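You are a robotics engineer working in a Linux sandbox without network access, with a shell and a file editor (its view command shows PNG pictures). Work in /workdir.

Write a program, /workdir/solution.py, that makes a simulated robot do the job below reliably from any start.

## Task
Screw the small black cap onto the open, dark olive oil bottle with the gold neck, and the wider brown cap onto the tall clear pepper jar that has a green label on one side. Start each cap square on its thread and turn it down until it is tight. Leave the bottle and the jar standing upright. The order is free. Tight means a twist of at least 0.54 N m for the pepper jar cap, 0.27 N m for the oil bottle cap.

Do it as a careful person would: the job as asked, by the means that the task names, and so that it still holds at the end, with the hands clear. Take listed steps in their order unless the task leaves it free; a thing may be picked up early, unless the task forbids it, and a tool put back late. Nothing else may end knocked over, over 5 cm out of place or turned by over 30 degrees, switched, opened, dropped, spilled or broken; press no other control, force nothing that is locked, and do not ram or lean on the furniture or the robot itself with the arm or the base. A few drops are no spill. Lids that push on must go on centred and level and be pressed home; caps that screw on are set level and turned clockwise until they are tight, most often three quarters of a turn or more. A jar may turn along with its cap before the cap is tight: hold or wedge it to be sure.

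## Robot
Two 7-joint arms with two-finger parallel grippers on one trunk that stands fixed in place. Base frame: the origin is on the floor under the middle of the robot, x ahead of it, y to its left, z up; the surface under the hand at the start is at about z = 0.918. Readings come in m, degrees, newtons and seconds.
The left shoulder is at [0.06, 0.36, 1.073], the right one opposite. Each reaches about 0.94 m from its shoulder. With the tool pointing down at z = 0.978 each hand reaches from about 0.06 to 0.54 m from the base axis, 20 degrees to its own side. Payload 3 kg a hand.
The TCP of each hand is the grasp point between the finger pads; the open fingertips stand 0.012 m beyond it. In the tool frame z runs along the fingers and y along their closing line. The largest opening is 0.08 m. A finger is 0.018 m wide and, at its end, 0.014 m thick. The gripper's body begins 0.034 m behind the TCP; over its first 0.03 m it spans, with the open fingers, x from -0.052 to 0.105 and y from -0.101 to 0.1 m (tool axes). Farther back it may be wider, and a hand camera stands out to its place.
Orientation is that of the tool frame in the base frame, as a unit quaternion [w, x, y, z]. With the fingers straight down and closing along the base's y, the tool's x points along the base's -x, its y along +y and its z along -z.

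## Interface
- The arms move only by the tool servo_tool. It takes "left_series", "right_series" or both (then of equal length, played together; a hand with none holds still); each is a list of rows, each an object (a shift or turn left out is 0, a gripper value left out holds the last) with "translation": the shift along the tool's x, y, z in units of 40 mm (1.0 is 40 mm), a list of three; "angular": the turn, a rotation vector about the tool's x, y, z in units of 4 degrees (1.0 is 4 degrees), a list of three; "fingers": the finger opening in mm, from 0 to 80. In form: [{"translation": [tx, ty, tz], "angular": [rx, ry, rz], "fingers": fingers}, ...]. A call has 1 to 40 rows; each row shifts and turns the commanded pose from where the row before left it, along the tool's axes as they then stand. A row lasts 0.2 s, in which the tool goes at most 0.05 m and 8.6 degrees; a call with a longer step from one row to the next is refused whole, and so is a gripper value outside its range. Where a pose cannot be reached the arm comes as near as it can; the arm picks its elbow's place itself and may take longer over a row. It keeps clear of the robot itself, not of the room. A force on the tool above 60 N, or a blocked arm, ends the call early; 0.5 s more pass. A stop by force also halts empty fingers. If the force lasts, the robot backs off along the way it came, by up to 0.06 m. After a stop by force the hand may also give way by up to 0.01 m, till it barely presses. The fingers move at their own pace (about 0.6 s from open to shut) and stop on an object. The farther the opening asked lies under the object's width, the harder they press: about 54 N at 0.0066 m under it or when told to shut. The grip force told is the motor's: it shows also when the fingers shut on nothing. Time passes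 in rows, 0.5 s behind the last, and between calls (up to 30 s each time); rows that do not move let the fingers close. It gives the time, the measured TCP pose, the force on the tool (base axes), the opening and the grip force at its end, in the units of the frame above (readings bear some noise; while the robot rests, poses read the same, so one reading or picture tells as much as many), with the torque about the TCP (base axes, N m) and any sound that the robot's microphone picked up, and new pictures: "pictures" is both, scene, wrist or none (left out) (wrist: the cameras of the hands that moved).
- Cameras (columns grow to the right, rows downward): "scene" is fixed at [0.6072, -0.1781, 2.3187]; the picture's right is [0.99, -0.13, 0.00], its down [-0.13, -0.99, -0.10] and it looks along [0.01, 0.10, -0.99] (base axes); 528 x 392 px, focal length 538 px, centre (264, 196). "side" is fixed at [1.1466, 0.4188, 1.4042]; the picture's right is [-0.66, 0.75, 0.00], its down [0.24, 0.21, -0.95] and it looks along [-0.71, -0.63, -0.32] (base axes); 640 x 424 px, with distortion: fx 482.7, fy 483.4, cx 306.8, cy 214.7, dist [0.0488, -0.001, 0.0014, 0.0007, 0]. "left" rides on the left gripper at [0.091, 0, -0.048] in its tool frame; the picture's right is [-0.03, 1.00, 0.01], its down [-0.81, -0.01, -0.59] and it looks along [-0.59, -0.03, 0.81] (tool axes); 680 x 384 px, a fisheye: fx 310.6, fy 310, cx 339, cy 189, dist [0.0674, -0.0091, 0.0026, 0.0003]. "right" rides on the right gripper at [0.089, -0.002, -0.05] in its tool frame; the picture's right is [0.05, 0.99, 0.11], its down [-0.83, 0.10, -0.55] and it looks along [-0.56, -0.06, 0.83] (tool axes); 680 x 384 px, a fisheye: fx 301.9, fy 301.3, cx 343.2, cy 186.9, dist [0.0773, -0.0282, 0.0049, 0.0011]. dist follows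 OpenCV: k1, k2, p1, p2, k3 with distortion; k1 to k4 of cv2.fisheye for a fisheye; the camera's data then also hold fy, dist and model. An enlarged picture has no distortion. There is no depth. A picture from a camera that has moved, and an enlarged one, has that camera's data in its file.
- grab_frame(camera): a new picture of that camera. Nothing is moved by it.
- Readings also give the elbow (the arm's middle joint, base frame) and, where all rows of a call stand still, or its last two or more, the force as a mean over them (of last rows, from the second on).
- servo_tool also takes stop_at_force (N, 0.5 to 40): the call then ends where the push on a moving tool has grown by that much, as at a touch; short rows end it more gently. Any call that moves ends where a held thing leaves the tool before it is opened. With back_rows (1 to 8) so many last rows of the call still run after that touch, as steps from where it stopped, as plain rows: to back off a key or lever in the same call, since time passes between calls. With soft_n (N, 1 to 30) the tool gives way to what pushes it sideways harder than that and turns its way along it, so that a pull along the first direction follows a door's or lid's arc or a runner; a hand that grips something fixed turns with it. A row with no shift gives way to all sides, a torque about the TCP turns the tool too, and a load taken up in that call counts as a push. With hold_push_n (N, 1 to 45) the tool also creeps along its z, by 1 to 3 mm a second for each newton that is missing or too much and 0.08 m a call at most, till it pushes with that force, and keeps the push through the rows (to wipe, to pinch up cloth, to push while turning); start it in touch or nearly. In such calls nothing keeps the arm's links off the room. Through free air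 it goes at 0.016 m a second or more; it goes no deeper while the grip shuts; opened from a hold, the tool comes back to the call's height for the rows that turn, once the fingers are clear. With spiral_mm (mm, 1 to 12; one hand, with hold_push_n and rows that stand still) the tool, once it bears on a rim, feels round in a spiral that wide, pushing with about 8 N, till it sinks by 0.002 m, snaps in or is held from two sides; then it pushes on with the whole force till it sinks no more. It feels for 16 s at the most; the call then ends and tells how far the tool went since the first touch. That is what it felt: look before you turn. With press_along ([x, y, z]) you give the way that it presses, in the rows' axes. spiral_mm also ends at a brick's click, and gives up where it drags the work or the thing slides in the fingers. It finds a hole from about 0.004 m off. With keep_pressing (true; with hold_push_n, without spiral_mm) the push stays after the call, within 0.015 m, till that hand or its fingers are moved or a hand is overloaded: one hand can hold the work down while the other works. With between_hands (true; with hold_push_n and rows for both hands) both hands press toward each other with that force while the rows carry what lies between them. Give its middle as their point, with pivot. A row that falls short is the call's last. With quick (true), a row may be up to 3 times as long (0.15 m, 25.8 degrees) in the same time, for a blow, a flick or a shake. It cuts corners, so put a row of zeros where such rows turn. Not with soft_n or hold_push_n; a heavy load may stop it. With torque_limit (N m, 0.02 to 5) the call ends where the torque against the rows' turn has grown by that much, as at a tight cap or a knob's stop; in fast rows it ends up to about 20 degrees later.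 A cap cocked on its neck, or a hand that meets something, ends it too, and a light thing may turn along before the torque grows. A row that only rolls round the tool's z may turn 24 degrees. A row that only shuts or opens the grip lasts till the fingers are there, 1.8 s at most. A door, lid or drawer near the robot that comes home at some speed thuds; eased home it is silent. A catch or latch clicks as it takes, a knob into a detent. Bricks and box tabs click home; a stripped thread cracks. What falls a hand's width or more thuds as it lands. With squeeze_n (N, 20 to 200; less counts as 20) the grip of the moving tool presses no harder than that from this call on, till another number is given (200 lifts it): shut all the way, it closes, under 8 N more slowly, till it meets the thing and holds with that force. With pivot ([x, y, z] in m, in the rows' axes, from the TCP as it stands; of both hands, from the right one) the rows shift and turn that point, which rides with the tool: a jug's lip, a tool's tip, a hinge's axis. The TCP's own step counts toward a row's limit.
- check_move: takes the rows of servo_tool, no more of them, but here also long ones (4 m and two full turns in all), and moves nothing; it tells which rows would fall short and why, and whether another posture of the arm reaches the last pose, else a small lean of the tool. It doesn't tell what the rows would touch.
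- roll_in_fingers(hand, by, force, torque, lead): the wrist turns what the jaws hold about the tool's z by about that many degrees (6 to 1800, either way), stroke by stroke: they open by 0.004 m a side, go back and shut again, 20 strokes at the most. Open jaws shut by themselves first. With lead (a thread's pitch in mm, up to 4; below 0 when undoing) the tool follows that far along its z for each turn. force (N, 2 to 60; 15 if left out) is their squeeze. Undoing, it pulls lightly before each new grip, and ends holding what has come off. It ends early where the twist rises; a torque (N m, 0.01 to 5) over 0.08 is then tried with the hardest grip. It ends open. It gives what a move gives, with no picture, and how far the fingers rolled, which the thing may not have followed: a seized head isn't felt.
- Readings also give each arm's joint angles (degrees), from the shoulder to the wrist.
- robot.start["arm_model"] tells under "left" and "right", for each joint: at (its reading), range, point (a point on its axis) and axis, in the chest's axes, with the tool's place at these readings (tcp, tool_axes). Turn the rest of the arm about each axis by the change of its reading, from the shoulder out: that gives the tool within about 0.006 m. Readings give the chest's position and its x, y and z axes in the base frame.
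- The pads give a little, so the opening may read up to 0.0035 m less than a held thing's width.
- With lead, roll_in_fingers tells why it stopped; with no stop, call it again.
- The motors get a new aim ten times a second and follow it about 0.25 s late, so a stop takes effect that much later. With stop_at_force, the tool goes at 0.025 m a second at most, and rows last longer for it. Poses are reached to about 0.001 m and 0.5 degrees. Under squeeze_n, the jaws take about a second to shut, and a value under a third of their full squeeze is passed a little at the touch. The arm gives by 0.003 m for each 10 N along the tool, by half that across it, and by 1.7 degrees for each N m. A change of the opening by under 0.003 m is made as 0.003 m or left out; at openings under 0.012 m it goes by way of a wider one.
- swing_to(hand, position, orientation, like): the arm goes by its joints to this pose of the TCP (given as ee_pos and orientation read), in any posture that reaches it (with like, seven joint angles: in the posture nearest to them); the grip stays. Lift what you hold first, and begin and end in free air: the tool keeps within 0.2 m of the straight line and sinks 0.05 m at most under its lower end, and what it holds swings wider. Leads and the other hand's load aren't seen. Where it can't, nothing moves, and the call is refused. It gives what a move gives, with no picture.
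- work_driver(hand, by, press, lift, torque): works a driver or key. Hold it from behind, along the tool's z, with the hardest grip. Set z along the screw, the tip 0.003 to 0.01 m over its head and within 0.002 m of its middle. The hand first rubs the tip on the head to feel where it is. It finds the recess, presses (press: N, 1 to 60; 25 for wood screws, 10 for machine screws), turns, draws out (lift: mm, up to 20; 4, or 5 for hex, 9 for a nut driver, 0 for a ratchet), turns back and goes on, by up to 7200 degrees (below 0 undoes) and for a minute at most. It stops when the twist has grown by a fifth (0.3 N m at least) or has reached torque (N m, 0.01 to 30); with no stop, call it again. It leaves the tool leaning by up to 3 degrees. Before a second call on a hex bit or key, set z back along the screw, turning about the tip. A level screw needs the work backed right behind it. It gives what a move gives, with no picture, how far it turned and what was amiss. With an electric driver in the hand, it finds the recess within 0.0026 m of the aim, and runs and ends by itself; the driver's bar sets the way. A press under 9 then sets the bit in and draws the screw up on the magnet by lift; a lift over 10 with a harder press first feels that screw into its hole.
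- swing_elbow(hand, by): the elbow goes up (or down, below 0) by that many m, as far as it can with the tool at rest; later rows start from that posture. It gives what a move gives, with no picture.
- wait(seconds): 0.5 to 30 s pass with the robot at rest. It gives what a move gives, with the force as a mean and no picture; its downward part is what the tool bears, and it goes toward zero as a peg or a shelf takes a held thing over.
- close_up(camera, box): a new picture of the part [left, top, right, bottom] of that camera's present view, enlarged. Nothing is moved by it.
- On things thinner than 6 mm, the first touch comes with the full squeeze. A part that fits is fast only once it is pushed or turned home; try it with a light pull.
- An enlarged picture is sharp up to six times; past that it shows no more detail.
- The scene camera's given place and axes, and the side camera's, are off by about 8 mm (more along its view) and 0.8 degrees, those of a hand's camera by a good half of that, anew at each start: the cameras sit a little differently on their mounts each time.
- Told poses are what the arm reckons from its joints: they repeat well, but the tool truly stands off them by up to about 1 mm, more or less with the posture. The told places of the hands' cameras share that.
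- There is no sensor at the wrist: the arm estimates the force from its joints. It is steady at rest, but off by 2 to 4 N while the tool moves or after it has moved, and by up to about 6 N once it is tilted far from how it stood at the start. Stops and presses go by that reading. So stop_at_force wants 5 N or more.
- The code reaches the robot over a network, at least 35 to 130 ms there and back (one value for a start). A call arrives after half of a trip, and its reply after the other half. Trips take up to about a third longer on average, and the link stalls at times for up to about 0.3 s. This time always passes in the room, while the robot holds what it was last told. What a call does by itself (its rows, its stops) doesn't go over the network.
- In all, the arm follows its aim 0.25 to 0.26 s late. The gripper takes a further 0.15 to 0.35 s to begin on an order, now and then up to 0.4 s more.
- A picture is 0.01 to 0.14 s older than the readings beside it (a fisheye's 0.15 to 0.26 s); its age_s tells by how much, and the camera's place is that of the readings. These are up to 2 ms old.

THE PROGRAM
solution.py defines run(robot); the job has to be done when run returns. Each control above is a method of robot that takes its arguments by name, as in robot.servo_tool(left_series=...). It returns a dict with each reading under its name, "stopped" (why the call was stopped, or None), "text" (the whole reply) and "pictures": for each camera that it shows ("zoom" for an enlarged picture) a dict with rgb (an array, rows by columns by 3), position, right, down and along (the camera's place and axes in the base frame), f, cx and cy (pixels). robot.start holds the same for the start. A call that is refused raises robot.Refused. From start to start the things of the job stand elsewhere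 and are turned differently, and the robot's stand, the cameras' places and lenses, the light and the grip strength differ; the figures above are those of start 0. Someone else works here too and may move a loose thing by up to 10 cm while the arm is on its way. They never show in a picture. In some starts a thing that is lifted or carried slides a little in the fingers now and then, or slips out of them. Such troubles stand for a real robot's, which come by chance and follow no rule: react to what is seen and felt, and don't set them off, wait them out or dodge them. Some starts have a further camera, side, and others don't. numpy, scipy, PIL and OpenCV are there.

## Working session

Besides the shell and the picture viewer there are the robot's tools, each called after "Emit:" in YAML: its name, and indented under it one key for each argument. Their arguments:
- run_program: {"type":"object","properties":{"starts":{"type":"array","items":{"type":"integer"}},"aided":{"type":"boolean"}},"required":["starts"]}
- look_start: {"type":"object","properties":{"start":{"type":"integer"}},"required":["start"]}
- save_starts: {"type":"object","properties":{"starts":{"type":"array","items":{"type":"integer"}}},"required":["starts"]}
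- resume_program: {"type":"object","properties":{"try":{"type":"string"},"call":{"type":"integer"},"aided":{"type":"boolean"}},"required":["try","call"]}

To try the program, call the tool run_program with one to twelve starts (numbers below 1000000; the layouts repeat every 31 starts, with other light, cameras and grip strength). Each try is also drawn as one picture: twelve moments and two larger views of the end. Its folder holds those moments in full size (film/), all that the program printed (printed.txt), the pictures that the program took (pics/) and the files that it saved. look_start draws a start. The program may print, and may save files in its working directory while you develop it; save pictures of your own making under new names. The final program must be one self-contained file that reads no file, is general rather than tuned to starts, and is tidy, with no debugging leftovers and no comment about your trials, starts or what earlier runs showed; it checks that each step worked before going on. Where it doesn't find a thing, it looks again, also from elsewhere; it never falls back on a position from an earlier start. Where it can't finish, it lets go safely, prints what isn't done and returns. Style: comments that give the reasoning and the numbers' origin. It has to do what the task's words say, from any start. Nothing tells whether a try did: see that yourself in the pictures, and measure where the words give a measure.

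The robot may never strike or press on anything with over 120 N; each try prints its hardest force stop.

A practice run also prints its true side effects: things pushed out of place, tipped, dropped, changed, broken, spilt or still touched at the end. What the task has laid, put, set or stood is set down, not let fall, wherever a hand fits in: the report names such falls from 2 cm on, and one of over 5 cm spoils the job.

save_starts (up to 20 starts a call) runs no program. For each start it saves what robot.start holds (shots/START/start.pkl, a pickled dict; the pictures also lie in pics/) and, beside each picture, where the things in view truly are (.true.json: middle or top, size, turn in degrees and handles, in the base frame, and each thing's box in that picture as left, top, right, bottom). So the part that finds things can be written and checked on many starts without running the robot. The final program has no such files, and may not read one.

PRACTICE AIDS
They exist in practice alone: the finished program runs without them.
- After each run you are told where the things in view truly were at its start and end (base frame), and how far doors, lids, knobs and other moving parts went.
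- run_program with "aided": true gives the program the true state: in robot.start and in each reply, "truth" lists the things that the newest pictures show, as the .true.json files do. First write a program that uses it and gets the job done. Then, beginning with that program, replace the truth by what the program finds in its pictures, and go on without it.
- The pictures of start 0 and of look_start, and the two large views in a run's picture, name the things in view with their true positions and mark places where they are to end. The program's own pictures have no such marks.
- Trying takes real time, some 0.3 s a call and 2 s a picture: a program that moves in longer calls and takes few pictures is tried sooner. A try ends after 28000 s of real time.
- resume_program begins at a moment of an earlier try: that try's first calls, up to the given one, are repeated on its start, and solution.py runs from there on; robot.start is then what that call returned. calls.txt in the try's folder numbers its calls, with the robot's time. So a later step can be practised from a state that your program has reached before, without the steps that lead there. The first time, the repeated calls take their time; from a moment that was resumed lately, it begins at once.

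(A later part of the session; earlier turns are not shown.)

```bash
cd /workdir && grep -n "locate\|== \|TROUBLE\|>>" runs/078_start890349/log.txt | cut -c1-150; echo; grep -n "locate\|== \|TROUBLE\|risen black" runs/079_start890349/log.txt | cut -c1-150
```

```text
1:  14 == SURVEY [ 0.52  0.2   1.48 15.   60.  ]
23:  85 locate oil bottle [0.4604 0.0262 0.9197] yaw 0.0 share 0.68 ERR [ 0.4 -0.8  0.7] yaw 93.0 tilt 0
24:  86 locate black cap [ 0.7811 -0.3207  0.9264] yaw 0.0 share 0.36 ERR [ 319.1 -347.7 -235.6] yaw 3.0 tilt 180
26:  87 locate black cap [0.4619 0.0264 1.1615] yaw 0.0 share 0.73 ERR [-0.1 -0.6 -0.5] yaw 3.0 tilt 180
27:  95 locate pepper jar [0.4354 0.0393 1.0447] yaw 32.9 share 0.19 ERR [-32.6 213.3 125.7] yaw 167.9 tilt 0
28:  96 locate brown cap [ 1.0445 -0.2109  1.0511] yaw 0.0 share 0.24 
30:  96 locate brown cap [0.4302 0.0583 1.229 ] yaw 0.0 share 0.14 
31:  98 locate brown cap [0.4378 0.0295 1.2329] yaw 243.1 share 0.19 
32: 100 locate brown cap [0.4389 0.0283 1.2274] yaw 306.6 share 0.15 
33: 101 locate brown cap [0.4144 0.0387 1.2309] yaw 333.7 share 0.17 
34: 103 locate brown cap [0.4272 0.0265 1.2412] yaw 243.8 share 0.12 
35: 105 locate brown cap [0.4317 0.0218 1.2294] yaw 38.4 share 0.15 
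36: 107 locate brown cap [0.4345 0.0269 1.2301] yaw 163.1 share 0.17 
37: 108 locate brown cap [0.442  0.0348 1.2282] yaw -3.7 share 0.16 
38: 110 locate brown cap [0.4393 0.0234 1.2307] yaw 165.7 share 0.18 
39: 112 locate brown cap [0.4298 0.0312 1.243 ] yaw 227.7 share 0.11 
40: 114 locate brown cap [0.4299 0.0324 1.2442] yaw 232.5 share 0.13 
41: 114 >> The pepper jar is not to be seen standing on the counter.
42: 114 >> The brown cap is not to be seen standing on the counter.
54: 117 == TAKE black cap [l y105 p90 f-1 h0.015 c0.2 ] 0.054400000000000004
79: 188 == LAY_DOWN black cap
92: 214 == TAKE black cap [l y-90 p90 f1 h0.015 c0.5 ] 0.054400000000000004
108: 239 == SEAT oil bottle
129: 270 == TIGHTEN oil bottle
130: 270 == TAKE oil bottle [l y-135 p5 f1 h0.135 c0.3 ] 0.08
139: 285 == TAKE black cap [r y105 p90 f1 h0.015 c0.9 120.0] 0.054400000000000004
195: 442 >> The black cap is tight on the oil bottle: 0.69 N m after 273 degrees.
197: 444 == WITHDRAW
203: 452 == SURVEY [ 0.511  0.224  1.483 21.    58.8  ]
225: 517 locate oil bottle [0.4632 0.0277 0.9182] yaw 0.0 share 0.84 ERR [ 0.2 -0.3 -0.8] yaw 91.0 tilt 0
226: 524 locate pepper jar [ 0.4675 -0.1738  0.9187] yaw 225.3 share 0.75 ERR [-0.5  0.2 -0.3] yaw 0.3 tilt 0
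227: 525 locate brown cap [ 0.6423 -0.1189  0.9169] yaw 0.0 share 0.81 
240: 532 == CARRY pepper jar [l y-135 p45 f-1 h0.187 c0.6 ] [0.45   0.25   0.9176] 0.027
241: 532 == TAKE pepper jar [l y-135 p45 f-1 h0.187 c0.6 ] 0.08
260: 604 == TAKE brown cap [l y-15 p90 f1 h0.015 c1.6 ] 0.08
271: 620 == SEAT pepper jar
293: 659 == TIGHTEN pepper jar
294: 659 == TAKE pepper jar [l y-74 p5 f1 h0.130 c0.9 ] 0.08
304: 674 == TAKE brown cap [r y-15 p80 f-1 h0.016 c3.0 40.0] 0.08
377: 849 >> The brown cap is tight on the pepper jar: 0.89 N m after 273 degrees.
379: 851 == CARRY pepper jar [l y-167 p45 f-1 h0.192 c0.6 ] [ 0.4678 -0.1739  0.9176] 0.027
380: 851 == TAKE pepper jar [l y-167 p45 f-1 h0.192 c0.6 ] 0.08
403: 905 == WITHDRAW
407: 910 >> calls 337 real 910

1:  80 == SURVEY [ 0.52  0.2   1.48 15.   60.  ]
23: 143 locate oil bottle [0.4607 0.0266 0.919 ] yaw 0.0 share 0.79 ERR [ 0.7 -0.4 -0. ] yaw 93.0 tilt 0
24: 144 locate black cap [0.6416 0.2676 0.9189] yaw 0.0 share 0.82 
25: 151 locate pepper jar [ 0.4681 -0.1741  0.9185] yaw 224.9 share 0.75 ERR [ 0.1 -0.1 -0.5] yaw -0.1 tilt 0
26: 152 locate brown cap [ 0.6426 -0.1192  0.9176] yaw 0.0 share 0.82 
49: 164 == TAKE brown cap [r y135 p80 f1 h0.016 c1.0 ] 0.08
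62: 204 !! TROUBLE the right arm was stopped: stopped in row 8 (right hand): the held thing left the tool; the commanded pose is now the measured one
64: 204 == WITHDRAW
71: 212 == SURVEY [ 0.511  0.224  1.483 21.    58.8  ]
93: 271 locate oil bottle [0.4609 0.0267 0.9193] yaw 0.0 share 0.78 ERR [ 0.9 -0.3  0.3] yaw 93.0 tilt 0
94: 272 locate black cap [0.642  0.2679 0.919 ] yaw 0.0 share 0.82 
95: 280 locate pepper jar [ 0.4683 -0.1741  0.919 ] yaw 224.4 share 0.75 ERR [ 0.3 -0.1  0. ] yaw -0.6 tilt 0
96: 281 locate brown cap [ 0.6577 -0.1308  0.9177] yaw 0.0 share 0.82 
101: 284 == TAKE black cap [l y45 p50 f-1 h0.017 c3.7 ] 0.054400000000000004
113: 318 == SEAT oil bottle
173: 438 == LAY_DOWN black cap
185: 466 !! TROUBLE the black cap did not go over the neck
187: 466 == WITHDRAW
191: 470 == SURVEY [ 0.49  0.28  1.49 35.   56.  ]
213: 532 locate oil bottle [0.4586 0.0192 0.9189] yaw 0.0 share 0.80 ERR [ 0.6  0.2 -0.1] yaw 93.0 tilt 0
214: 532 locate black cap [0.6196 0.2218 0.9181] yaw 0.0 share 0.82 
215: 540 locate pepper jar [ 0.4682 -0.1739  0.9178] yaw 224.9 share 0.70 ERR [ 0.2  0.1 -1.2] yaw -0.1 tilt 0
216: 541 locate brown cap [ 0.6574 -0.1303  0.9166] yaw 0.0 share 0.82 
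221: 544 == TAKE black cap [l y30 p90 f1 h0.015 c0.3 ] 0.054400000000000004
233: 580 == SEAT oil bottle
235: 583 !! TROUBLE the left arm was stopped: stopped (left hand): the held thing left the tool; the commanded pose is now the measured one
237: 583 == WITHDRAW
240: 586 == SURVEY [ 0.52  0.2   1.48 15.   60.  ]
262: 650 locate oil bottle [0.4585 0.0189 0.9184] yaw 0.0 share 0.80 ERR [ 0.5 -0.1 -0.6] yaw 93.0 tilt 0
263: 652 locate black cap [0.6124 0.1562 0.9174] yaw 0.0 share 0.82 
264: 660 locate pepper jar [ 0.4677 -0.1738  0.9183] yaw 224.6 share 0.75 ERR [-0.3  0.2 -0.7] yaw -0.4 tilt 0
265: 661 locate brown cap [ 0.6574 -0.1308  0.9162] yaw 0.0 share 0.82 
270: 664 == TAKE black cap [l y150 p90 f-1 h0.015 c0.3 ] 0.054400000000000004
282: 701 == SEAT oil bottle
302: 729 == TIGHTEN oil bottle
303: 730 == TAKE oil bottle [l y-135 p5 f1 h0.135 c0.3 ] 0.08
312: 744 == TAKE black cap [r y120 p90 f1 h0.015 c0.8 120.0] 0.054400000000000004
399: 938 == TAKE brown cap [r y135 p80 f1 h0.016 c1.0 ] 0.08
415: 966 == SEAT pepper jar
418: 972 !! TROUBLE the right arm was stopped: stopped (right hand): the held thing left the tool; the commanded pose is now the measured one
420: 972 == WITHDRAW
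424: 977 == SURVEY [ 0.511  0.224  1.483 21.    58.8  ]
446:1047 locate oil bottle [0.4602 0.0189 0.9181] yaw 0.0 share 0.86 ERR [ 0.2  0.9 -0.9] yaw 93.0 tilt 0
447:1056 locate pepper jar [ 0.4676 -0.1734  0.9178] yaw 224.7 share 0.75 ERR [-0.4  0.6 -1.2] yaw -0.3 tilt 0
448:1057 locate brown cap [0.6536 0.0347 0.9167] yaw 0.0 share 0.82 
452:1062 == TAKE brown cap [l y-135 p80 f1 h0.016 c0.9 ] 0.08
465:1101 !! TROUBLE the left arm was stopped: stopped in row 6 (left hand): the held thing left the tool; the commanded pose is now the measured one
467:1101 == WITHDRAW
472:1107 == SURVEY [ 0.49  0.28  1.49 35.   56.  ]
494:1177 locate oil bottle [0.4609 0.0184 0.9187] yaw 0.0 share 0.84 ERR [ 0.9  0.4 -0.3] yaw 93.0 tilt 0
495:1185 locate pepper jar [ 0.4684 -0.1745  0.9179] yaw 225.1 share 0.66 ERR [ 0.4 -0.5 -1.1] yaw 0.1 tilt 0
496:1186 locate brown cap [0.655  0.0501 0.9181] yaw 0.0 share 0.81 
500:1189 == CARRY pepper jar [r y-45 p45 f-1 h0.187 c0.2 ] [ 0.64   -0.08    0.9181] 0.027
501:1189 == TAKE pepper jar [r y-45 p45 f-1 h0.187 c0.2 ] 0.08
518:1245 == TAKE brown cap [l y-150 p80 f-1 h0.016 c0.8 ] 0.08
532:1270 == SEAT pepper jar
611:1443 == LAY_DOWN brown cap
627:1485 !! TROUBLE the brown cap did not go over the neck
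629:1485 == WITHDRAW
638:1496 == SURVEY [ 0.52  0.2   1.48 15.   60.  ]
660:1561 locate oil bottle [0.4605 0.0189 0.9174] yaw 0.0 share 0.82 ERR [ 0.5  0.9 -1.6] yaw 93.0 tilt 0
661:1569 locate pepper jar [ 0.65   -0.0859  0.916 ] yaw 255.6 share 0.73 ERR [ 1.   1.1 -3. ] yaw 0.6 tilt 0
662:1570 locate brown cap [0.6321 0.1333 0.9165] yaw 0.0 share 0.82 
666:1573 == TAKE brown cap [r y30 p90 f1 h0.015 c1.0 ] 0.08
682:1614 == SEAT pepper jar
705:1651 == TIGHTEN pepper jar
706:1651 == TAKE pepper jar [l y-106 p5 f1 h0.130 c0.4 ] 0.08
719:1670 == TAKE brown cap [r y135 p90 f1 h0.015 c0.8 120.0] 0.08
766:1796 == CARRY pepper jar [r y-17 p45 f-1 h0.192 c0.2 ] [ 0.4815 -0.1673  0.9187] 0.027
767:1796 == TAKE pepper jar [r y-17 p45 f-1 h0.192 c0.2 ] 0.08
782:1819 !! TROUBLE the right arm was stopped: stopped in row 5 (right hand): the held thing left the tool; the commanded pose is now the measured one
784:1819 == WITHDRAW
790:1826 == SURVEY [ 0.511  0.224  1.483 21.    58.8  ]
812:1893 locate oil bottle [0.4612 0.0184 0.9178] yaw 0.0 share 0.85 ERR [ 1.2  0.4 -1.2] yaw 93.0 tilt 0
813:1904 locate pepper jar [ 0.6284 -0.0787  0.9174] yaw 246.5 share 0.74 ERR [ 1.4  0.3 -1.6] yaw 0.5 tilt 0
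816:1906 == CARRY pepper jar [r y-24 p45 f-1 h0.192 c0.2 ] [ 0.468  -0.174   0.9187] 0.027
817:1906 == TAKE pepper jar [r y-24 p45 f-1 h0.192 c0.2 ] 0.08
835:1964 == WITHDRAW
```

```bash
cd /workdir && ls src && wc -l src/*.py && grep -n "heights" src/70_job.py
```

```text
10_head.py
20_arm.py
30_camera.py
35_things.py
37_calibrate.py
40_room.py
50_plan.py
60_rig.py
70_job.py
   86 src/10_head.py
  125 src/20_arm.py
   73 src/30_camera.py
  357 src/35_things.py
   73 src/37_calibrate.py
  146 src/40_room.py
  351 src/50_plan.py
   99 src/60_rig.py
  544 src/70_job.py
 1854 total
61:            heights = [pos[2] for pos, _, share in found.values() if share > SEEN_IN_SURVEY] or [COUNTER]
62:            last_seen = [] if thing.pos is None else [np.r_[thing.pos[:2], np.median(heights)]]
63:            return thing.locate(views, seeds_for(thing, points, np.median(heights)) + last_seen, 0.01)
```

```bash
cd /workdir && cat src/70_job.py
```

```text
# ---------------------------------------------------------------------------------------------
# The job
# ---------------------------------------------------------------------------------------------

# The left hand's survey (x, y, z, yaw, pitch): all above the hands' starting height, and with
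# enough turning to show how the camera sits.  The right hand takes the mirror images in an order
# that keeps the hands 0.5 m apart.
STATIONS = np.array([(0.44, 0.42, 1.42, 20, 90), (0.30, 0.45, 1.45, 35, 92), (0.30, 0.50, 1.42, -25, 78),
                     (0.30, 0.27, 1.50, -15, 88), (0.30, 0.08, 1.42, 0, 75), (0.43, 0.04, 1.40, 35, 85),
                     (0.56, 0.17, 1.37, 10, 85), (0.44, 0.25, 1.47, -35, 86), (0.62, 0.32, 1.37, -55, 80),
                     (0.47, 0.46, 1.40, -30, 95), (0.55, 0.50, 1.46, -20, 60), (0.52, 0.20, 1.48, 15, 60)])
RIGHT_ORDER = [6, 5, 4, 3, 2, 1, 0, 9, 8, 7, 11, 10]
ELSEWHERE = np.array([-0.03, 0.08, 0.01, 20, -4])  # a share of this is added to the stations of a later survey
# The share of an outline that has to lie on edges: a true fit has about 0.75, a chance one about
# 0.35.  In a survey chance has more places and views to choose from.
SEEN, SEEN_IN_SURVEY = 0.5, 0.55
TWIST_NOISE = 0.06  # N m; the scatter of the twist that is read on a cap that runs freely
HOP = 0.008  # a cap that has landed on the rim is lifted by this much
FACING = [-64.0, -25, 62, 106, 111, 95]  # the hands point at each other, 0.08 m apart and high over the counter
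PATIENCE = 10  # failures after which a vessel is given up


class Job:
    def __init__(self, robot):
        self.rig = Rig(robot)
        self.vessels = [Bottle(), Jar()]
        self.caps = [vessel.cap for vessel in self.vessels]
        self.planner = None
        self.current = None  # the vessel that is being worked on
        self.away = []  # vessels that have to go back, the last first
        self.engaged = {}  # grasp and opening of each hand that is nearer to a thing than its stand-off

    # ----- Seeing

    def tour(self, stations):
        """Both hands' pictures from all stations."""
        rig, views = self.rig, []
        tours = {"left": stations, "right": stations[RIGHT_ORDER] * (1, -1, 1, -1, 1)}
        for hand in HANDS:
            rig.shift(hand, np.array([-0.05, 0, 1.4 - rig.pose(hand)[0][2]]), step=0.03)
            if not self.held(hand):
                rig.fingers(hand, 0.08)
        for number in range(len(stations)):
            legs = {hand: (rig.pose(hand), (tour[number, :3], tool_axes(*tour[number, 3:])))
                    for hand, tour in tours.items()}
            count = max(12, *(rig.row_count(*leg, 0.04, 7) for leg in legs.values()))
            series = {f"{hand}_series": rig.rows(*leg, count) + [{}] for hand, leg in legs.items()}
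            if rig.call("servo_tool", pictures="wrist", **series):
                raise Trouble(f"the survey was stopped: {rig.now['stopped']}")
            views += [rig.view(hand, HANDS) for hand in HANDS]
        return views

    def survey(self, stations):
        """Find the things, and map the rest."""
        views = self.tour(stations)
        self.rig.mounts.update({hand: mount for hand, mount in calibrate(views).items() if not self.held(hand)})
        points = edge_points(views)
        found = {}

        def find(thing):  # the clear jar is faint: it needs the counter's height from the others
            heights = [pos[2] for pos, _, share in found.values() if share > SEEN_IN_SURVEY] or [COUNTER]
            last_seen = [] if thing.pos is None else [np.r_[thing.pos[:2], np.median(heights)]]
            return thing.locate(views, seeds_for(thing, points, np.median(heights)) + last_seen, 0.01)

        for vessel in self.vessels:
            cap, found[vessel] = vessel.cap, find(vessel)
            if vessel.tight or cap.grasp is not None:
                continue
            cap.tilt, foot = 0, found[vessel][0]
            loose = find(cap)
            missing = loose[2] < SEEN_IN_SURVEY
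            seated = cap.fit(views, foot + vessel.cap_offset(), 0, 0.003)[2] if vessel.capped or missing else 0
            if missing:
                loose = cap.locate_on(views, foot + vessel.height * UP, vessel.tilts)
            # That search fits a seated cap as well, so it has to be clearly better.
            vessel.capped = seated > max(loose[2] - 0.1 * missing, SEEN_IN_SURVEY)
            if vessel.capped:
                cap.tilt, cap.perched = 0, False
            else:
                found[cap], cap.perched = loose, missing
        for thing, (_, _, share) in list(found.items()):
            if share < SEEN_IN_SURVEY:
                print(f"The {thing.name} is not to be seen standing on the counter.")
                thing.pos, thing.tilt = None, 0
                del found[thing]
        # The low caps count twice, since their feet come out right whatever their size.
        feet = [found[thing][0][2] for thing in self.vessels + 2 * self.caps if thing in found and not thing.perched]
        if not feet:
            raise Trouble("none of the things is to be seen")
        counter = np.median(feet)
        for thing, (pos, yaw, _) in found.items():
            pos = pos if thing.perched else np.r_[pos[:2], counter]
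            if thing in self.vessels and thing.home is None:
                thing.gauge(views, pos, yaw)
            self.note(thing, *thing.fit(views, pos, yaw, 1e-5)[:2])
        things = [thing for thing in self.vessels + self.caps if thing.pos is not None]
        self.planner = Planner(Room(views, points, counter, things))

    def note(self, thing, pos, yaw):
        """A vessel belongs where it was first seen, or where someone else has put it since."""
        if thing.pos is None or norm(pos - thing.pos) > 0.02:
            thing.doubts = 0
            if thing not in self.away:
                thing.home = pos, yaw
        thing.put(pos, yaw)

    def look(self, hand, thing, view=None):
        """Measure the thing afresh.  Trouble if it has been moved, since the plan then is stale; but
        once a survey has found it unmoved after that, a poorer picture will do."""
        pos, yaw, share = thing.fit([view or self.rig.fresh_view(hand)], thing.pos, thing.yaw, 0.001)
        if share < SEEN - 0.1 * thing.doubts or norm(pos - thing.pos) > 0.012:
            thing.doubts += 1
            raise Trouble(f"the {thing.name} is not where it should be")
        self.note(thing, pos, yaw)

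    def look_past(self, hand, vessel):
        """Measure how the cap hangs in the hand, for it may have slid, and the vessel beyond it;
        tells whether that has stayed.  One picture for both, so that the camera's errors cancel."""
        rig, cap = self.rig, vessel.cap
        view, (tcp, tool) = rig.fresh_view(hand), rig.pose(hand)
        self.check_load(cap)
        hung = tcp + tool @ cap.hangs
        pos, _, share = cap.fit([view], hung, 0, 0.0003, (0.0015, 0.0015))  # a wider search may catch on the neck
        if share < SEEN - 0.1:
            pos = cap.risen(view, hung, -np.arange(0.004, cap.height, 0.004))
        cap.hangs = (pos - tcp) @ tool
        view.hide(*cap.sphere(pos))
        if hand in self.engaged and vessel.shown(view) < 0.4:  # the look from the stand-off has to do
            return True
        try:
            self.look(hand, vessel, view)
        except Trouble:  # a search 10 cm round saves a survey with the cap in the hand
            pos, yaw, share = vessel.locate([view], vessel.pos + 0.035 * GRID, 1e-5)
            if share < SEEN + 0.1:
                raise
            self.note(vessel, pos, yaw)
            return False
        return True

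    def clings(self, hand, cap):
        """Whether the cap has gone aside with one of the open fingers instead of staying between them."""
        view, (tcp, tool) = self.rig.fresh_view(hand), self.rig.pose(hand)
        middle, aside = np.r_[tcp[:2], cap.pos[2]], cap.opening / 2 - cap.radius
        fits = [cap.fit([view], middle + side * aside * tool[:, 1], 0, 0.002) for side in (0, 1, -1)]
        pos, _, share = fits[np.argmax(np.add([fit[2] for fit in fits], (0.1, 0, 0)))]  # if in doubt, it has stayed
        return share > SEEN and abs((pos - middle) @ tool[:, 1]) > 0.6 * aside

    # ----- Coming and going

    def held(self, hand):
        return [cap for cap in self.caps if cap.grasp is not None and cap.grasp.hand == hand]

    def check_load(self, cap):
        if not self.rig.holds(cap.grasp.hand, cap.grasp.width):
            raise Trouble(f"the {cap.name} slipped out of the fingers")

    def go(self, hand, q):
        rig = self.rig
        start, gap = rig.read(hand, "joint angles"), rig.read(hand, "finger_gap")
        if abs(start - q).max() > 4 or norm(tool_pose(hand, q)[0] - rig.pose(hand)[0]) > 0.008:
            rig.swing(hand, self.planner.route(hand, start, q, gap, rig.body(OTHER[hand]), self.held(hand)))

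    def take(self, thing, grasp, opening):
        """Look from the stand-off and again from just outside the thing, then close on it."""
        rig, hand = self.rig, str(grasp.hand)
        if OTHER[hand] not in self.engaged:
            self.go(OTHER[hand], REST)
        rig.fingers(hand, opening)
        self.go(hand, grasp.entry)
        self.look(hand, thing)
        self.engaged[hand] = grasp, opening
        outside = grasp.rise * UP if grasp.rise else 0.6 * grasp.away
        rig.move(hand, (thing.pos + grasp.offset + outside, grasp.tool))
        self.look(hand, thing)
        tcp = thing.pos + grasp.offset
        if rig.move(hand, (tcp + outside, grasp.tool), (tcp, grasp.tool), step=0.005, stop_at_force=10):
            if norm(rig.pose(hand)[0] - tcp) > 0.004:
                raise Trouble(f"the fingers met something on their way to the {thing.name}")
        rig.fingers(hand, 0)
        if not rig.holds(hand, grasp.width):
            raise Trouble(f"the fingers did not close on the {thing.name}")
        return hand

    def leave(self, hand):
        """Go back to the stand-off the way the hand came; it opens first, unless it carries a cap."""
        grasp, opening = self.engaged.pop(hand)
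        if not self.held(hand):
            self.rig.fingers(hand, opening)
        tcp, tool = self.rig.pose(hand)
        above = tcp + grasp.rise * UP
        self.rig.move(hand, (above, tool), (above - (STAND_OFF - grasp.rise) * tool[:, 2], tool), step=0.012)

    def get_free(self, hand, vessel):
        """A pad can stay caught on a cap's ribbed wall, and would carry the vessel off.  Rocking the
        hand ever further, while the other one holds the vessel, peels it off."""
        rig, leans = self.rig, [5, 7, 9, 9, 11, 11, 13, 13]
        tcp, tool = rig.pose(hand)
        while self.clings(hand, vessel.cap):
            if OTHER[hand] not in self.engaged:
                cost, hold = self.planner.steadying(OTHER[hand], vessel, rig.body(hand))
                rig.fingers(hand, 0)  # that stands the vessel straight again
                if cost < np.inf:
                    self.take(vessel, hold, 0.08)
                    rig.fingers(hand, vessel.cap.opening)
            if not leans or OTHER[hand] not in self.engaged:
                raise Caught(f"the {hand} hand is caught on the {vessel.cap.name}")
            rocked = [(tcp, turned(tool.T, tool[:, 0], lean).T) for lean in leans.pop(0) * np.array([1.0, -1, 0])]
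            if rig.move(hand, *rocked, turn=3, stop_at_force=25):
                rig.move(hand, (tcp, tool))

    def set_down(self, hand, height):
        """Lower what the hand holds until it bears; it may have slid in the fingers."""
        return self.rig.shift(hand, -(height + 0.004) * UP, step=0.002, stop_at_force=6)

    # ----- The steps

    def carry(self, vessel, grasp, way, lift):
        rig = self.rig
        hand = self.take(vessel, grasp, 0.08)
        way = way + np.linspace(1, 0, len(way))[:, None] * (vessel.pos - way[0])
        poses = carried(grasp, way, lift)
        if vessel not in self.away:
            self.away.append(vessel)
        try:
            rig.move(hand, poses[0], step=0.006)
            rig.move(hand, *poses[1:], step=0.012, turn=4)
        except Trouble:
            if rig.holds(hand, grasp.width):  # back to where it stood
                reached = np.argmin([norm(tcp - rig.pose(hand)[0]) for tcp, _ in poses])
                rig.move(hand, *poses[:max(reached, 1)][::-1], step=0.012, turn=4)
            raise
        finally:  # also after a slip, since no picture tells how far the round bottle has turned
            tcp, tool = rig.pose(hand)
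            turn = wrap(bearing(tool[:, 1]) - bearing(grasp.tool[:, 1]))
            foot = tcp - turned(grasp.offset, UP, turn)
            vessel.put(np.r_[foot[:2], vessel.pos[2]], vessel.yaw + turn)
            if rig.holds(hand, grasp.width):
                self.set_down(hand, foot[2] - vessel.pos[2])
        self.leave(hand)
        self.look(hand, vessel)

    def pick_up(self, vessel, pick):
        cap, hand = vessel.cap, self.take(vessel.cap, pick, vessel.cap.opening)
        tcp, tool = self.rig.pose(hand)
        cap.grasp, cap.tilt, cap.perched = pick, 0, False
        cap.hangs = (cap.pos - tcp) @ tool * (1, 0, 1)  # the fingers centre it
        if abs(cap.pos[2] - vessel.pos[2]) < 0.004:  # seen from so near, it gives the counter's height best
            vessel.pos = np.r_[vessel.pos[:2], cap.pos[2]]
        self.leave(hand)

    def lay_down(self, cap):
        grasp, hand = self.planner.laying(cap), str(cap.grasp.hand)
        self.go(hand, grasp.entry)
        self.engaged[hand] = grasp, cap.opening
        self.rig.move(hand, (cap.pos + CAP_RISE * UP - grasp.tool @ cap.hangs, grasp.tool))
        self.set_down(hand, CAP_RISE)
        for _ in range(4):  # a fresh grip frees a pad that has caught; if not, the hand keeps the cap
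            self.rig.fingers(hand, cap.opening)
            if not self.clings(hand, cap):
                cap.grasp = None
                break
            self.rig.shift(hand, 0.001 * UP)
            self.rig.fingers(hand, 0)
        self.leave(hand)

    def turn_over(self, cap):
        """Pass the held cap to the other hand, which takes it from its far side, fingers crosswise."""
        rig, grasp = self.rig, cap.grasp
        giver, taker = str(grasp.hand), OTHER[grasp.hand]
        self.go(giver, np.r_[FACING, 0])
        tcp, tool = rig.pose(giver)
        tool = turned(tool.T, tool[:, 1], grasp.flip * (grasp.pitch - 90.0)).T  # takes out the grasp's lean
        rig.move(giver, (tcp, tool))
        rig.fingers(taker, cap.opening)
        self.go(taker, np.r_[FACING, -90])
        self.engaged[taker] = Options(rise=0), cap.opening
        facing, hangs = rig.pose(taker)[1], np.array([0, 0, 0.0145])  # as in a pick from straight above
        tcp = tcp + tool @ cap.hangs + cap.height * facing[:, 2] - facing @ hangs
        rig.move(taker, (tcp - 0.04 * facing[:, 2], facing), (tcp, facing), step=0.005, stop_at_force=10)
        rig.fingers(taker, 0)
        if rig.holds(taker, grasp.width):
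            grasp.hand, grasp.pitch, cap.hangs = taker, 90, hangs
            self.engaged[giver] = self.engaged.pop(taker)
        self.leave(*self.engaged)

    def retrieve(self, vessel):
        """Take the cap off the mouth and lay it down, which levels it.  If it lay flat, it is upside down."""
        cap, flat = vessel.cap, not vessel.cap.tilt
        self.pick_up(vessel, self.planner.retrieving(vessel)[1])
        if flat:
            self.turn_over(cap)
        self.lay_down(cap)

    def seat(self, vessel):
        """Bring the held cap, level, over the vessel and leave it sitting on the thread."""
        cap, hand = vessel.cap, str(vessel.cap.grasp.hand)
        with vessel.imagined(vessel.pos, vessel.yaw, capped=True):
            cost, seat = self.planner.placing([cap, vessel])
        if cost == np.inf:
            self.lay_down(cap)
            return

        def on_rim():
            return vessel.pos + vessel.height * UP - seat.tool @ cap.hangs

        self.go(hand, seat.entry)
        if not self.look_past(hand, vessel):
            return
        self.engaged[hand] = seat, cap.opening
        for farther in (0, 0, 0.002, -0.002):  # the aim is worst along the camera's view
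            self.rig.move(hand, (on_rim() + (SLIDE + 0.005) * UP, seat.tool))
            if not self.look_past(hand, vessel):
                self.leave(hand)
                return
            aim = on_rim() + farther * heading(seat.yaw), seat.tool
            if self.lower_level(hand, vessel, *aim) or self.hook_on(hand, vessel, *aim):
                cap.grasp, vessel.capped, vessel.wound = None, True, 0.0
                vessel.put(vessel.pos, vessel.yaw)
                self.rig.fingers(hand, 2 * cap.radius + 0.004)  # loose fingers guide it while it settles level
                self.rig.fingers(hand, cap.opening)
                self.get_free(hand, vessel)
                for engaged in list(self.engaged):
                    self.leave(engaged)
                self.look(hand, cap)
                return
        self.leave(hand)
        if cap.suspect:
            self.turn_over(cap)
        cap.suspect = True
        self.lay_down(cap)
        raise Trouble(f"the {cap.name} did not go over the neck")

    def lower_level(self, hand, vessel, tcp, tool):
        """Lower the cap straight through tcp, where it is level with the rim.  Short legs take up
        the joints' backlash and correct for it."""
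        return self.lower(hand, vessel, tcp, [(tcp + air * UP, tool) for air in (0.008, 0.005, 0.002)])

    def hook_on(self, hand, vessel, tcp, tool):
        """The black cap has under 1 mm of play, so it may land on the rim.  Then one edge is dipped
        past the lip, 3 mm outside it, and drawn against the neck, which centres the two from 2 mm
        off.  The cap is level again 6 mm down, long before the thread."""
        rig, cap = self.rig, vessel.cap
        tcp = np.r_[tcp[:2], rig.pose(hand)[0][2] - HOP]  # the rim's height, as it was just felt
        lever, ways = -tool @ cap.hangs, []
        for axis in (tool[:, 1], -tool[:, 1]):  # dips along the camera's view, where the aim is worst
            poses = [(tcp - lever + turned(lever, axis, lean) + out * np.cross(axis, UP)
                      + (0.92 * cap.radius * np.sin(np.radians(lean)) - dip) * UP, turned(tool.T, axis, lean).T)
                     for out, dip, lean in ((0.003, -0.005, 12), (0.003, 0.0018, 12), (-0.001, 0.003, 12),
                                            (-0.001, 0.004, 6), (0, 0.006, 0))]
            _, costs = self.planner.trace(hand, rig.read(hand, "joint angles")[None], poses, 2 * cap.radius,
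                                          [cap, vessel])
            ways.append((costs.max(), poses))
        cost, poses = cheapest(ways)
        return cost < np.inf and self.lower(hand, vessel, tcp, poses)

    def lower(self, hand, vessel, tcp, poses):
        """Take the cap through the poses and on down until it bears.  Tells whether that is on the
        thread; if not, it is lifted off again."""
        rig, cap, depth = self.rig, vessel.cap, vessel.height - vessel.cap_offset()[2]
        for pose in poses + [(tcp - (depth + 0.004) * UP, poses[-1][1])]:
            if rig.move(hand, pose, step=0.0025, turn=2, stop_at_force=6.5):
                break
        self.check_load(cap)
        if rig.pose(hand)[0][2] < tcp[2] - 0.7 * depth:
            return True
        # A cap that has slid on the way down may be on the thread all the same, and then the
        # vessel comes up with it.  One that was pushed aside can look higher too: a second hop tells.
        foot = vessel.pos
        for hops in (1, 2):
            rig.shift(hand, HOP * UP)
            view, (tcp, tool) = rig.fresh_view(hand), rig.pose(hand)
            view.hide(*cap.sphere(tcp + tool @ cap.hangs - depth * UP))
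            change = vessel.risen(view, foot, [HOP - 0.001]) - foot
            foot, caught = foot + change, change[2] > HOP / 2
            if not caught or norm(change[:2]) < 0.0015:
                break
        if caught:
            self.set_down(hand, hops * HOP)
        elif hops > 1:
            rig.shift(hand, -HOP * UP)
        return caught

    def tighten(self, vessel):
        """Hold the vessel, run its cap down in strokes, and pull it tight with a fresh grip."""
        rig, cap = self.rig, vessel.cap
        hold, turn = self.planner.tightening(vessel)[1]
        holder = self.take(vessel, hold, 0.08)
        hand = self.take(cap, turn, cap.opening)
        top, snug = rig.pose(hand)[0] + LEAD * vessel.wound * UP, False

        def pose(angle):
            """The hand so far into its stroke; it sinks with the cap."""
            return (top - LEAD * min(vessel.wound + angle, THREAD) * UP,
                    tool_axes(turn.yaw - angle, turn.pitch, turn.flip))

        for _ in range(6 + int(2 * THREAD / turn.stroke)):
            stopped = False
            if snug:
                self.pull_tight(hand, vessel)
            else:  # slowly where the thread may end, since a stop takes 0.25 s
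                brisk = np.clip(THREAD - 50 - vessel.wound, 0, turn.stroke)
                if brisk > 0:
                    stopped = rig.move(hand, pose(brisk), torque_limit=0.4)
                if brisk < turn.stroke and not stopped:
                    stopped = rig.move(hand, pose(turn.stroke), turn=1.5, torque_limit=vessel.twist + 0.1)
            vessel.wound += wrap(turn.yaw + 90 * turn.flip - bearing(rig.pose(hand)[1][:, 1]))
            twist = rig.twist(hand, cap.pos)
            rig.fingers(hand, cap.opening)
            twist -= rig.twist(hand, cap.pos)  # this drop is free of the readings' offsets
            self.get_free(hand, vessel)
            if snug and twist > vessel.twist + 3 * TWIST_NOISE:
                break
            snug = stopped or twist > vessel.twist
            rig.move(hand, pose(0), turn=8)
            rig.fingers(hand, 0)
        else:
            raise Trouble(f"the {cap.name} does not get tight")
        if vessel.wound < THREAD / 2:  # it is cocked: turned back off the thread, it drops level
            while vessel.wound > -20:
                vessel.wound -= turn.stroke
                for angle, opening in ((turn.stroke, 0), (0, cap.opening)):
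                    rig.move(hand, pose(angle))
                    rig.fingers(hand, opening)
                self.get_free(hand, vessel)
            vessel.wound = 0.0
            raise Trouble(f"the {cap.name} was not square on its thread")
        self.leave(hand)
        self.leave(holder)
        vessel.tight = True
        print(f"The {cap.name} is tight on the {vessel.name}: {twist:.2f} N m after {vessel.wound:.0f} degrees.")
        self.look(hand, vessel)

    def pull_tight(self, hand, vessel):
        """Turn on in plain rows, since a stop slackens both arms.  As the arms give 1.7 degrees for
        each N m, a row of 0.7 degrees adds about 0.2 N m."""
        rig, axis = self.rig, vessel.cap.pos
        idle = rig.twist(hand, axis)
        for _ in range(24):
            tcp, tool = rig.pose(hand)
            rig.move(hand, (tcp, turned(tool.T, UP, -0.7).T))
            if rig.twist(hand, axis) - idle > vessel.twist + 5 * TWIST_NOISE:
                return

    # ----- Their order

    def choose(self, todo):
        """Cost, carry (or None) and vessel of the easiest way to get on."""
        costs = {vessel: self.planner.work(vessel) for vessel in todo}
        begun = [vessel for vessel in todo if (vessel.capped or vessel in self.away) and costs[vessel] < np.inf]
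        vessel = min(begun or todo, key=costs.get)
        if begun or costs[vessel] < 7:
            return costs[vessel], None, vessel
        return cheapest((*self.planner.fetching(vessel), vessel) for vessel in todo)

    def make_room(self, vessel, other):
        """Carry the other vessel to where it does not keep the hands from this one."""
        cost, carry = self.planner.parking(other, vessel)
        if cost < np.inf:
            with other.imagined(carry[1][-1], other.yaw + carry[0].turn, other.capped):
                cost = (self.planner.returning if vessel.tight else self.planner.fetching)(vessel)[0]
        if cost == np.inf:
            raise Trouble(f"the hands find no way to deal with the {vessel.name}")
        self.carry(other, *carry)

    def step(self):
        """Do the next thing; tells whether there was any."""
        standing = [vessel for vessel in self.vessels if vessel.pos is not None]
        self.away = [vessel for vessel in self.away if vessel not in standing or not vessel.at_home()]
        todo = [vessel for vessel in standing
                if not vessel.tight and vessel.cap.pos is not None and vessel.failures < PATIENCE]
        waiting = [vessel for vessel in self.away if vessel in standing and vessel not in todo]
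        for self.current in self.vessels:
            if self.current.cap.grasp is not None:
                if self.current in todo:
                    self.seat(self.current)
                else:
                    self.lay_down(self.current.cap)
                return True
        if not todo and not waiting:
            return False
        cost, carry, vessel = self.choose(todo) if todo else (np.inf, None, waiting[0])
        for done in reversed(waiting):  # it goes home as soon as it is no more of a hindrance there
            with done.imagined(*done.home, done.capped):
                harmless = not todo or self.choose(todo)[0] < cost + 1
            way_home = self.planner.returning(done) if harmless else (np.inf, None)
            if way_home[0] < np.inf:
                (cost, carry), vessel = way_home, done
                break
        self.current = vessel
        if cost == np.inf:
            self.make_room(vessel, standing[standing.index(vessel) - 1])
        elif carry:
            self.carry(vessel, *carry)
        elif vessel.capped:
            self.tighten(vessel)
        elif vessel.cap.perched:
            self.retrieve(vessel)
        else:
            self.pick_up(vessel, self.planner.capping(vessel)[1][0])
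        return True

    def withdraw(self):
        """Get both hands clear, as far as that goes."""
        for cap in self.caps:
            if cap.grasp is not None and not self.rig.holds(cap.grasp.hand, cap.grasp.width):
                cap.grasp, cap.suspect = None, True
        for hand in reversed(list(self.engaged)):
            with suppress(Trouble):
                self.leave(hand)
        for hand in sorted(HANDS, key=lambda hand: -self.rig.pose(hand)[0][2]) if self.planner else ():
            with suppress(Trouble):
                self.go(hand, REST)

    def left_to_do(self):
        return ([f"the {vessel.cap.name} is not tight on the {vessel.name}" for vessel in self.vessels
                 if not vessel.tight] + [f"the {vessel.name} is not back in its place" for vessel in self.away])


def run(robot):
    job, idle = Job(robot), 0  # idle: surveys in a row that showed nothing to get on with
    for elsewhere in np.resize((0, 0.3, 1), 2 * PATIENCE):
        try:
            job.current, idle = None, idle + 1
            job.survey(STATIONS + elsewhere * ELSEWHERE)
            for _ in range(20):  # twice what the job takes
                if not job.step():
                    break
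        except Trouble as trouble:
            print(f"Looking again, since {trouble}.")
            if job.current:
                job.current.failures, idle = job.current.failures + 1, 0
        except Caught as caught:
            print("Not done:", "; ".join(job.left_to_do() + [str(caught)]))
            return
        job.withdraw()
        if not job.left_to_do():
            return
        if idle > 4:
            break
    for cap in job.held("left") + job.held("right"):
        with suppress(Trouble):
            job.lay_down(cap)
    job.withdraw()
    print("Not done:", "; ".join(job.left_to_do()))
```

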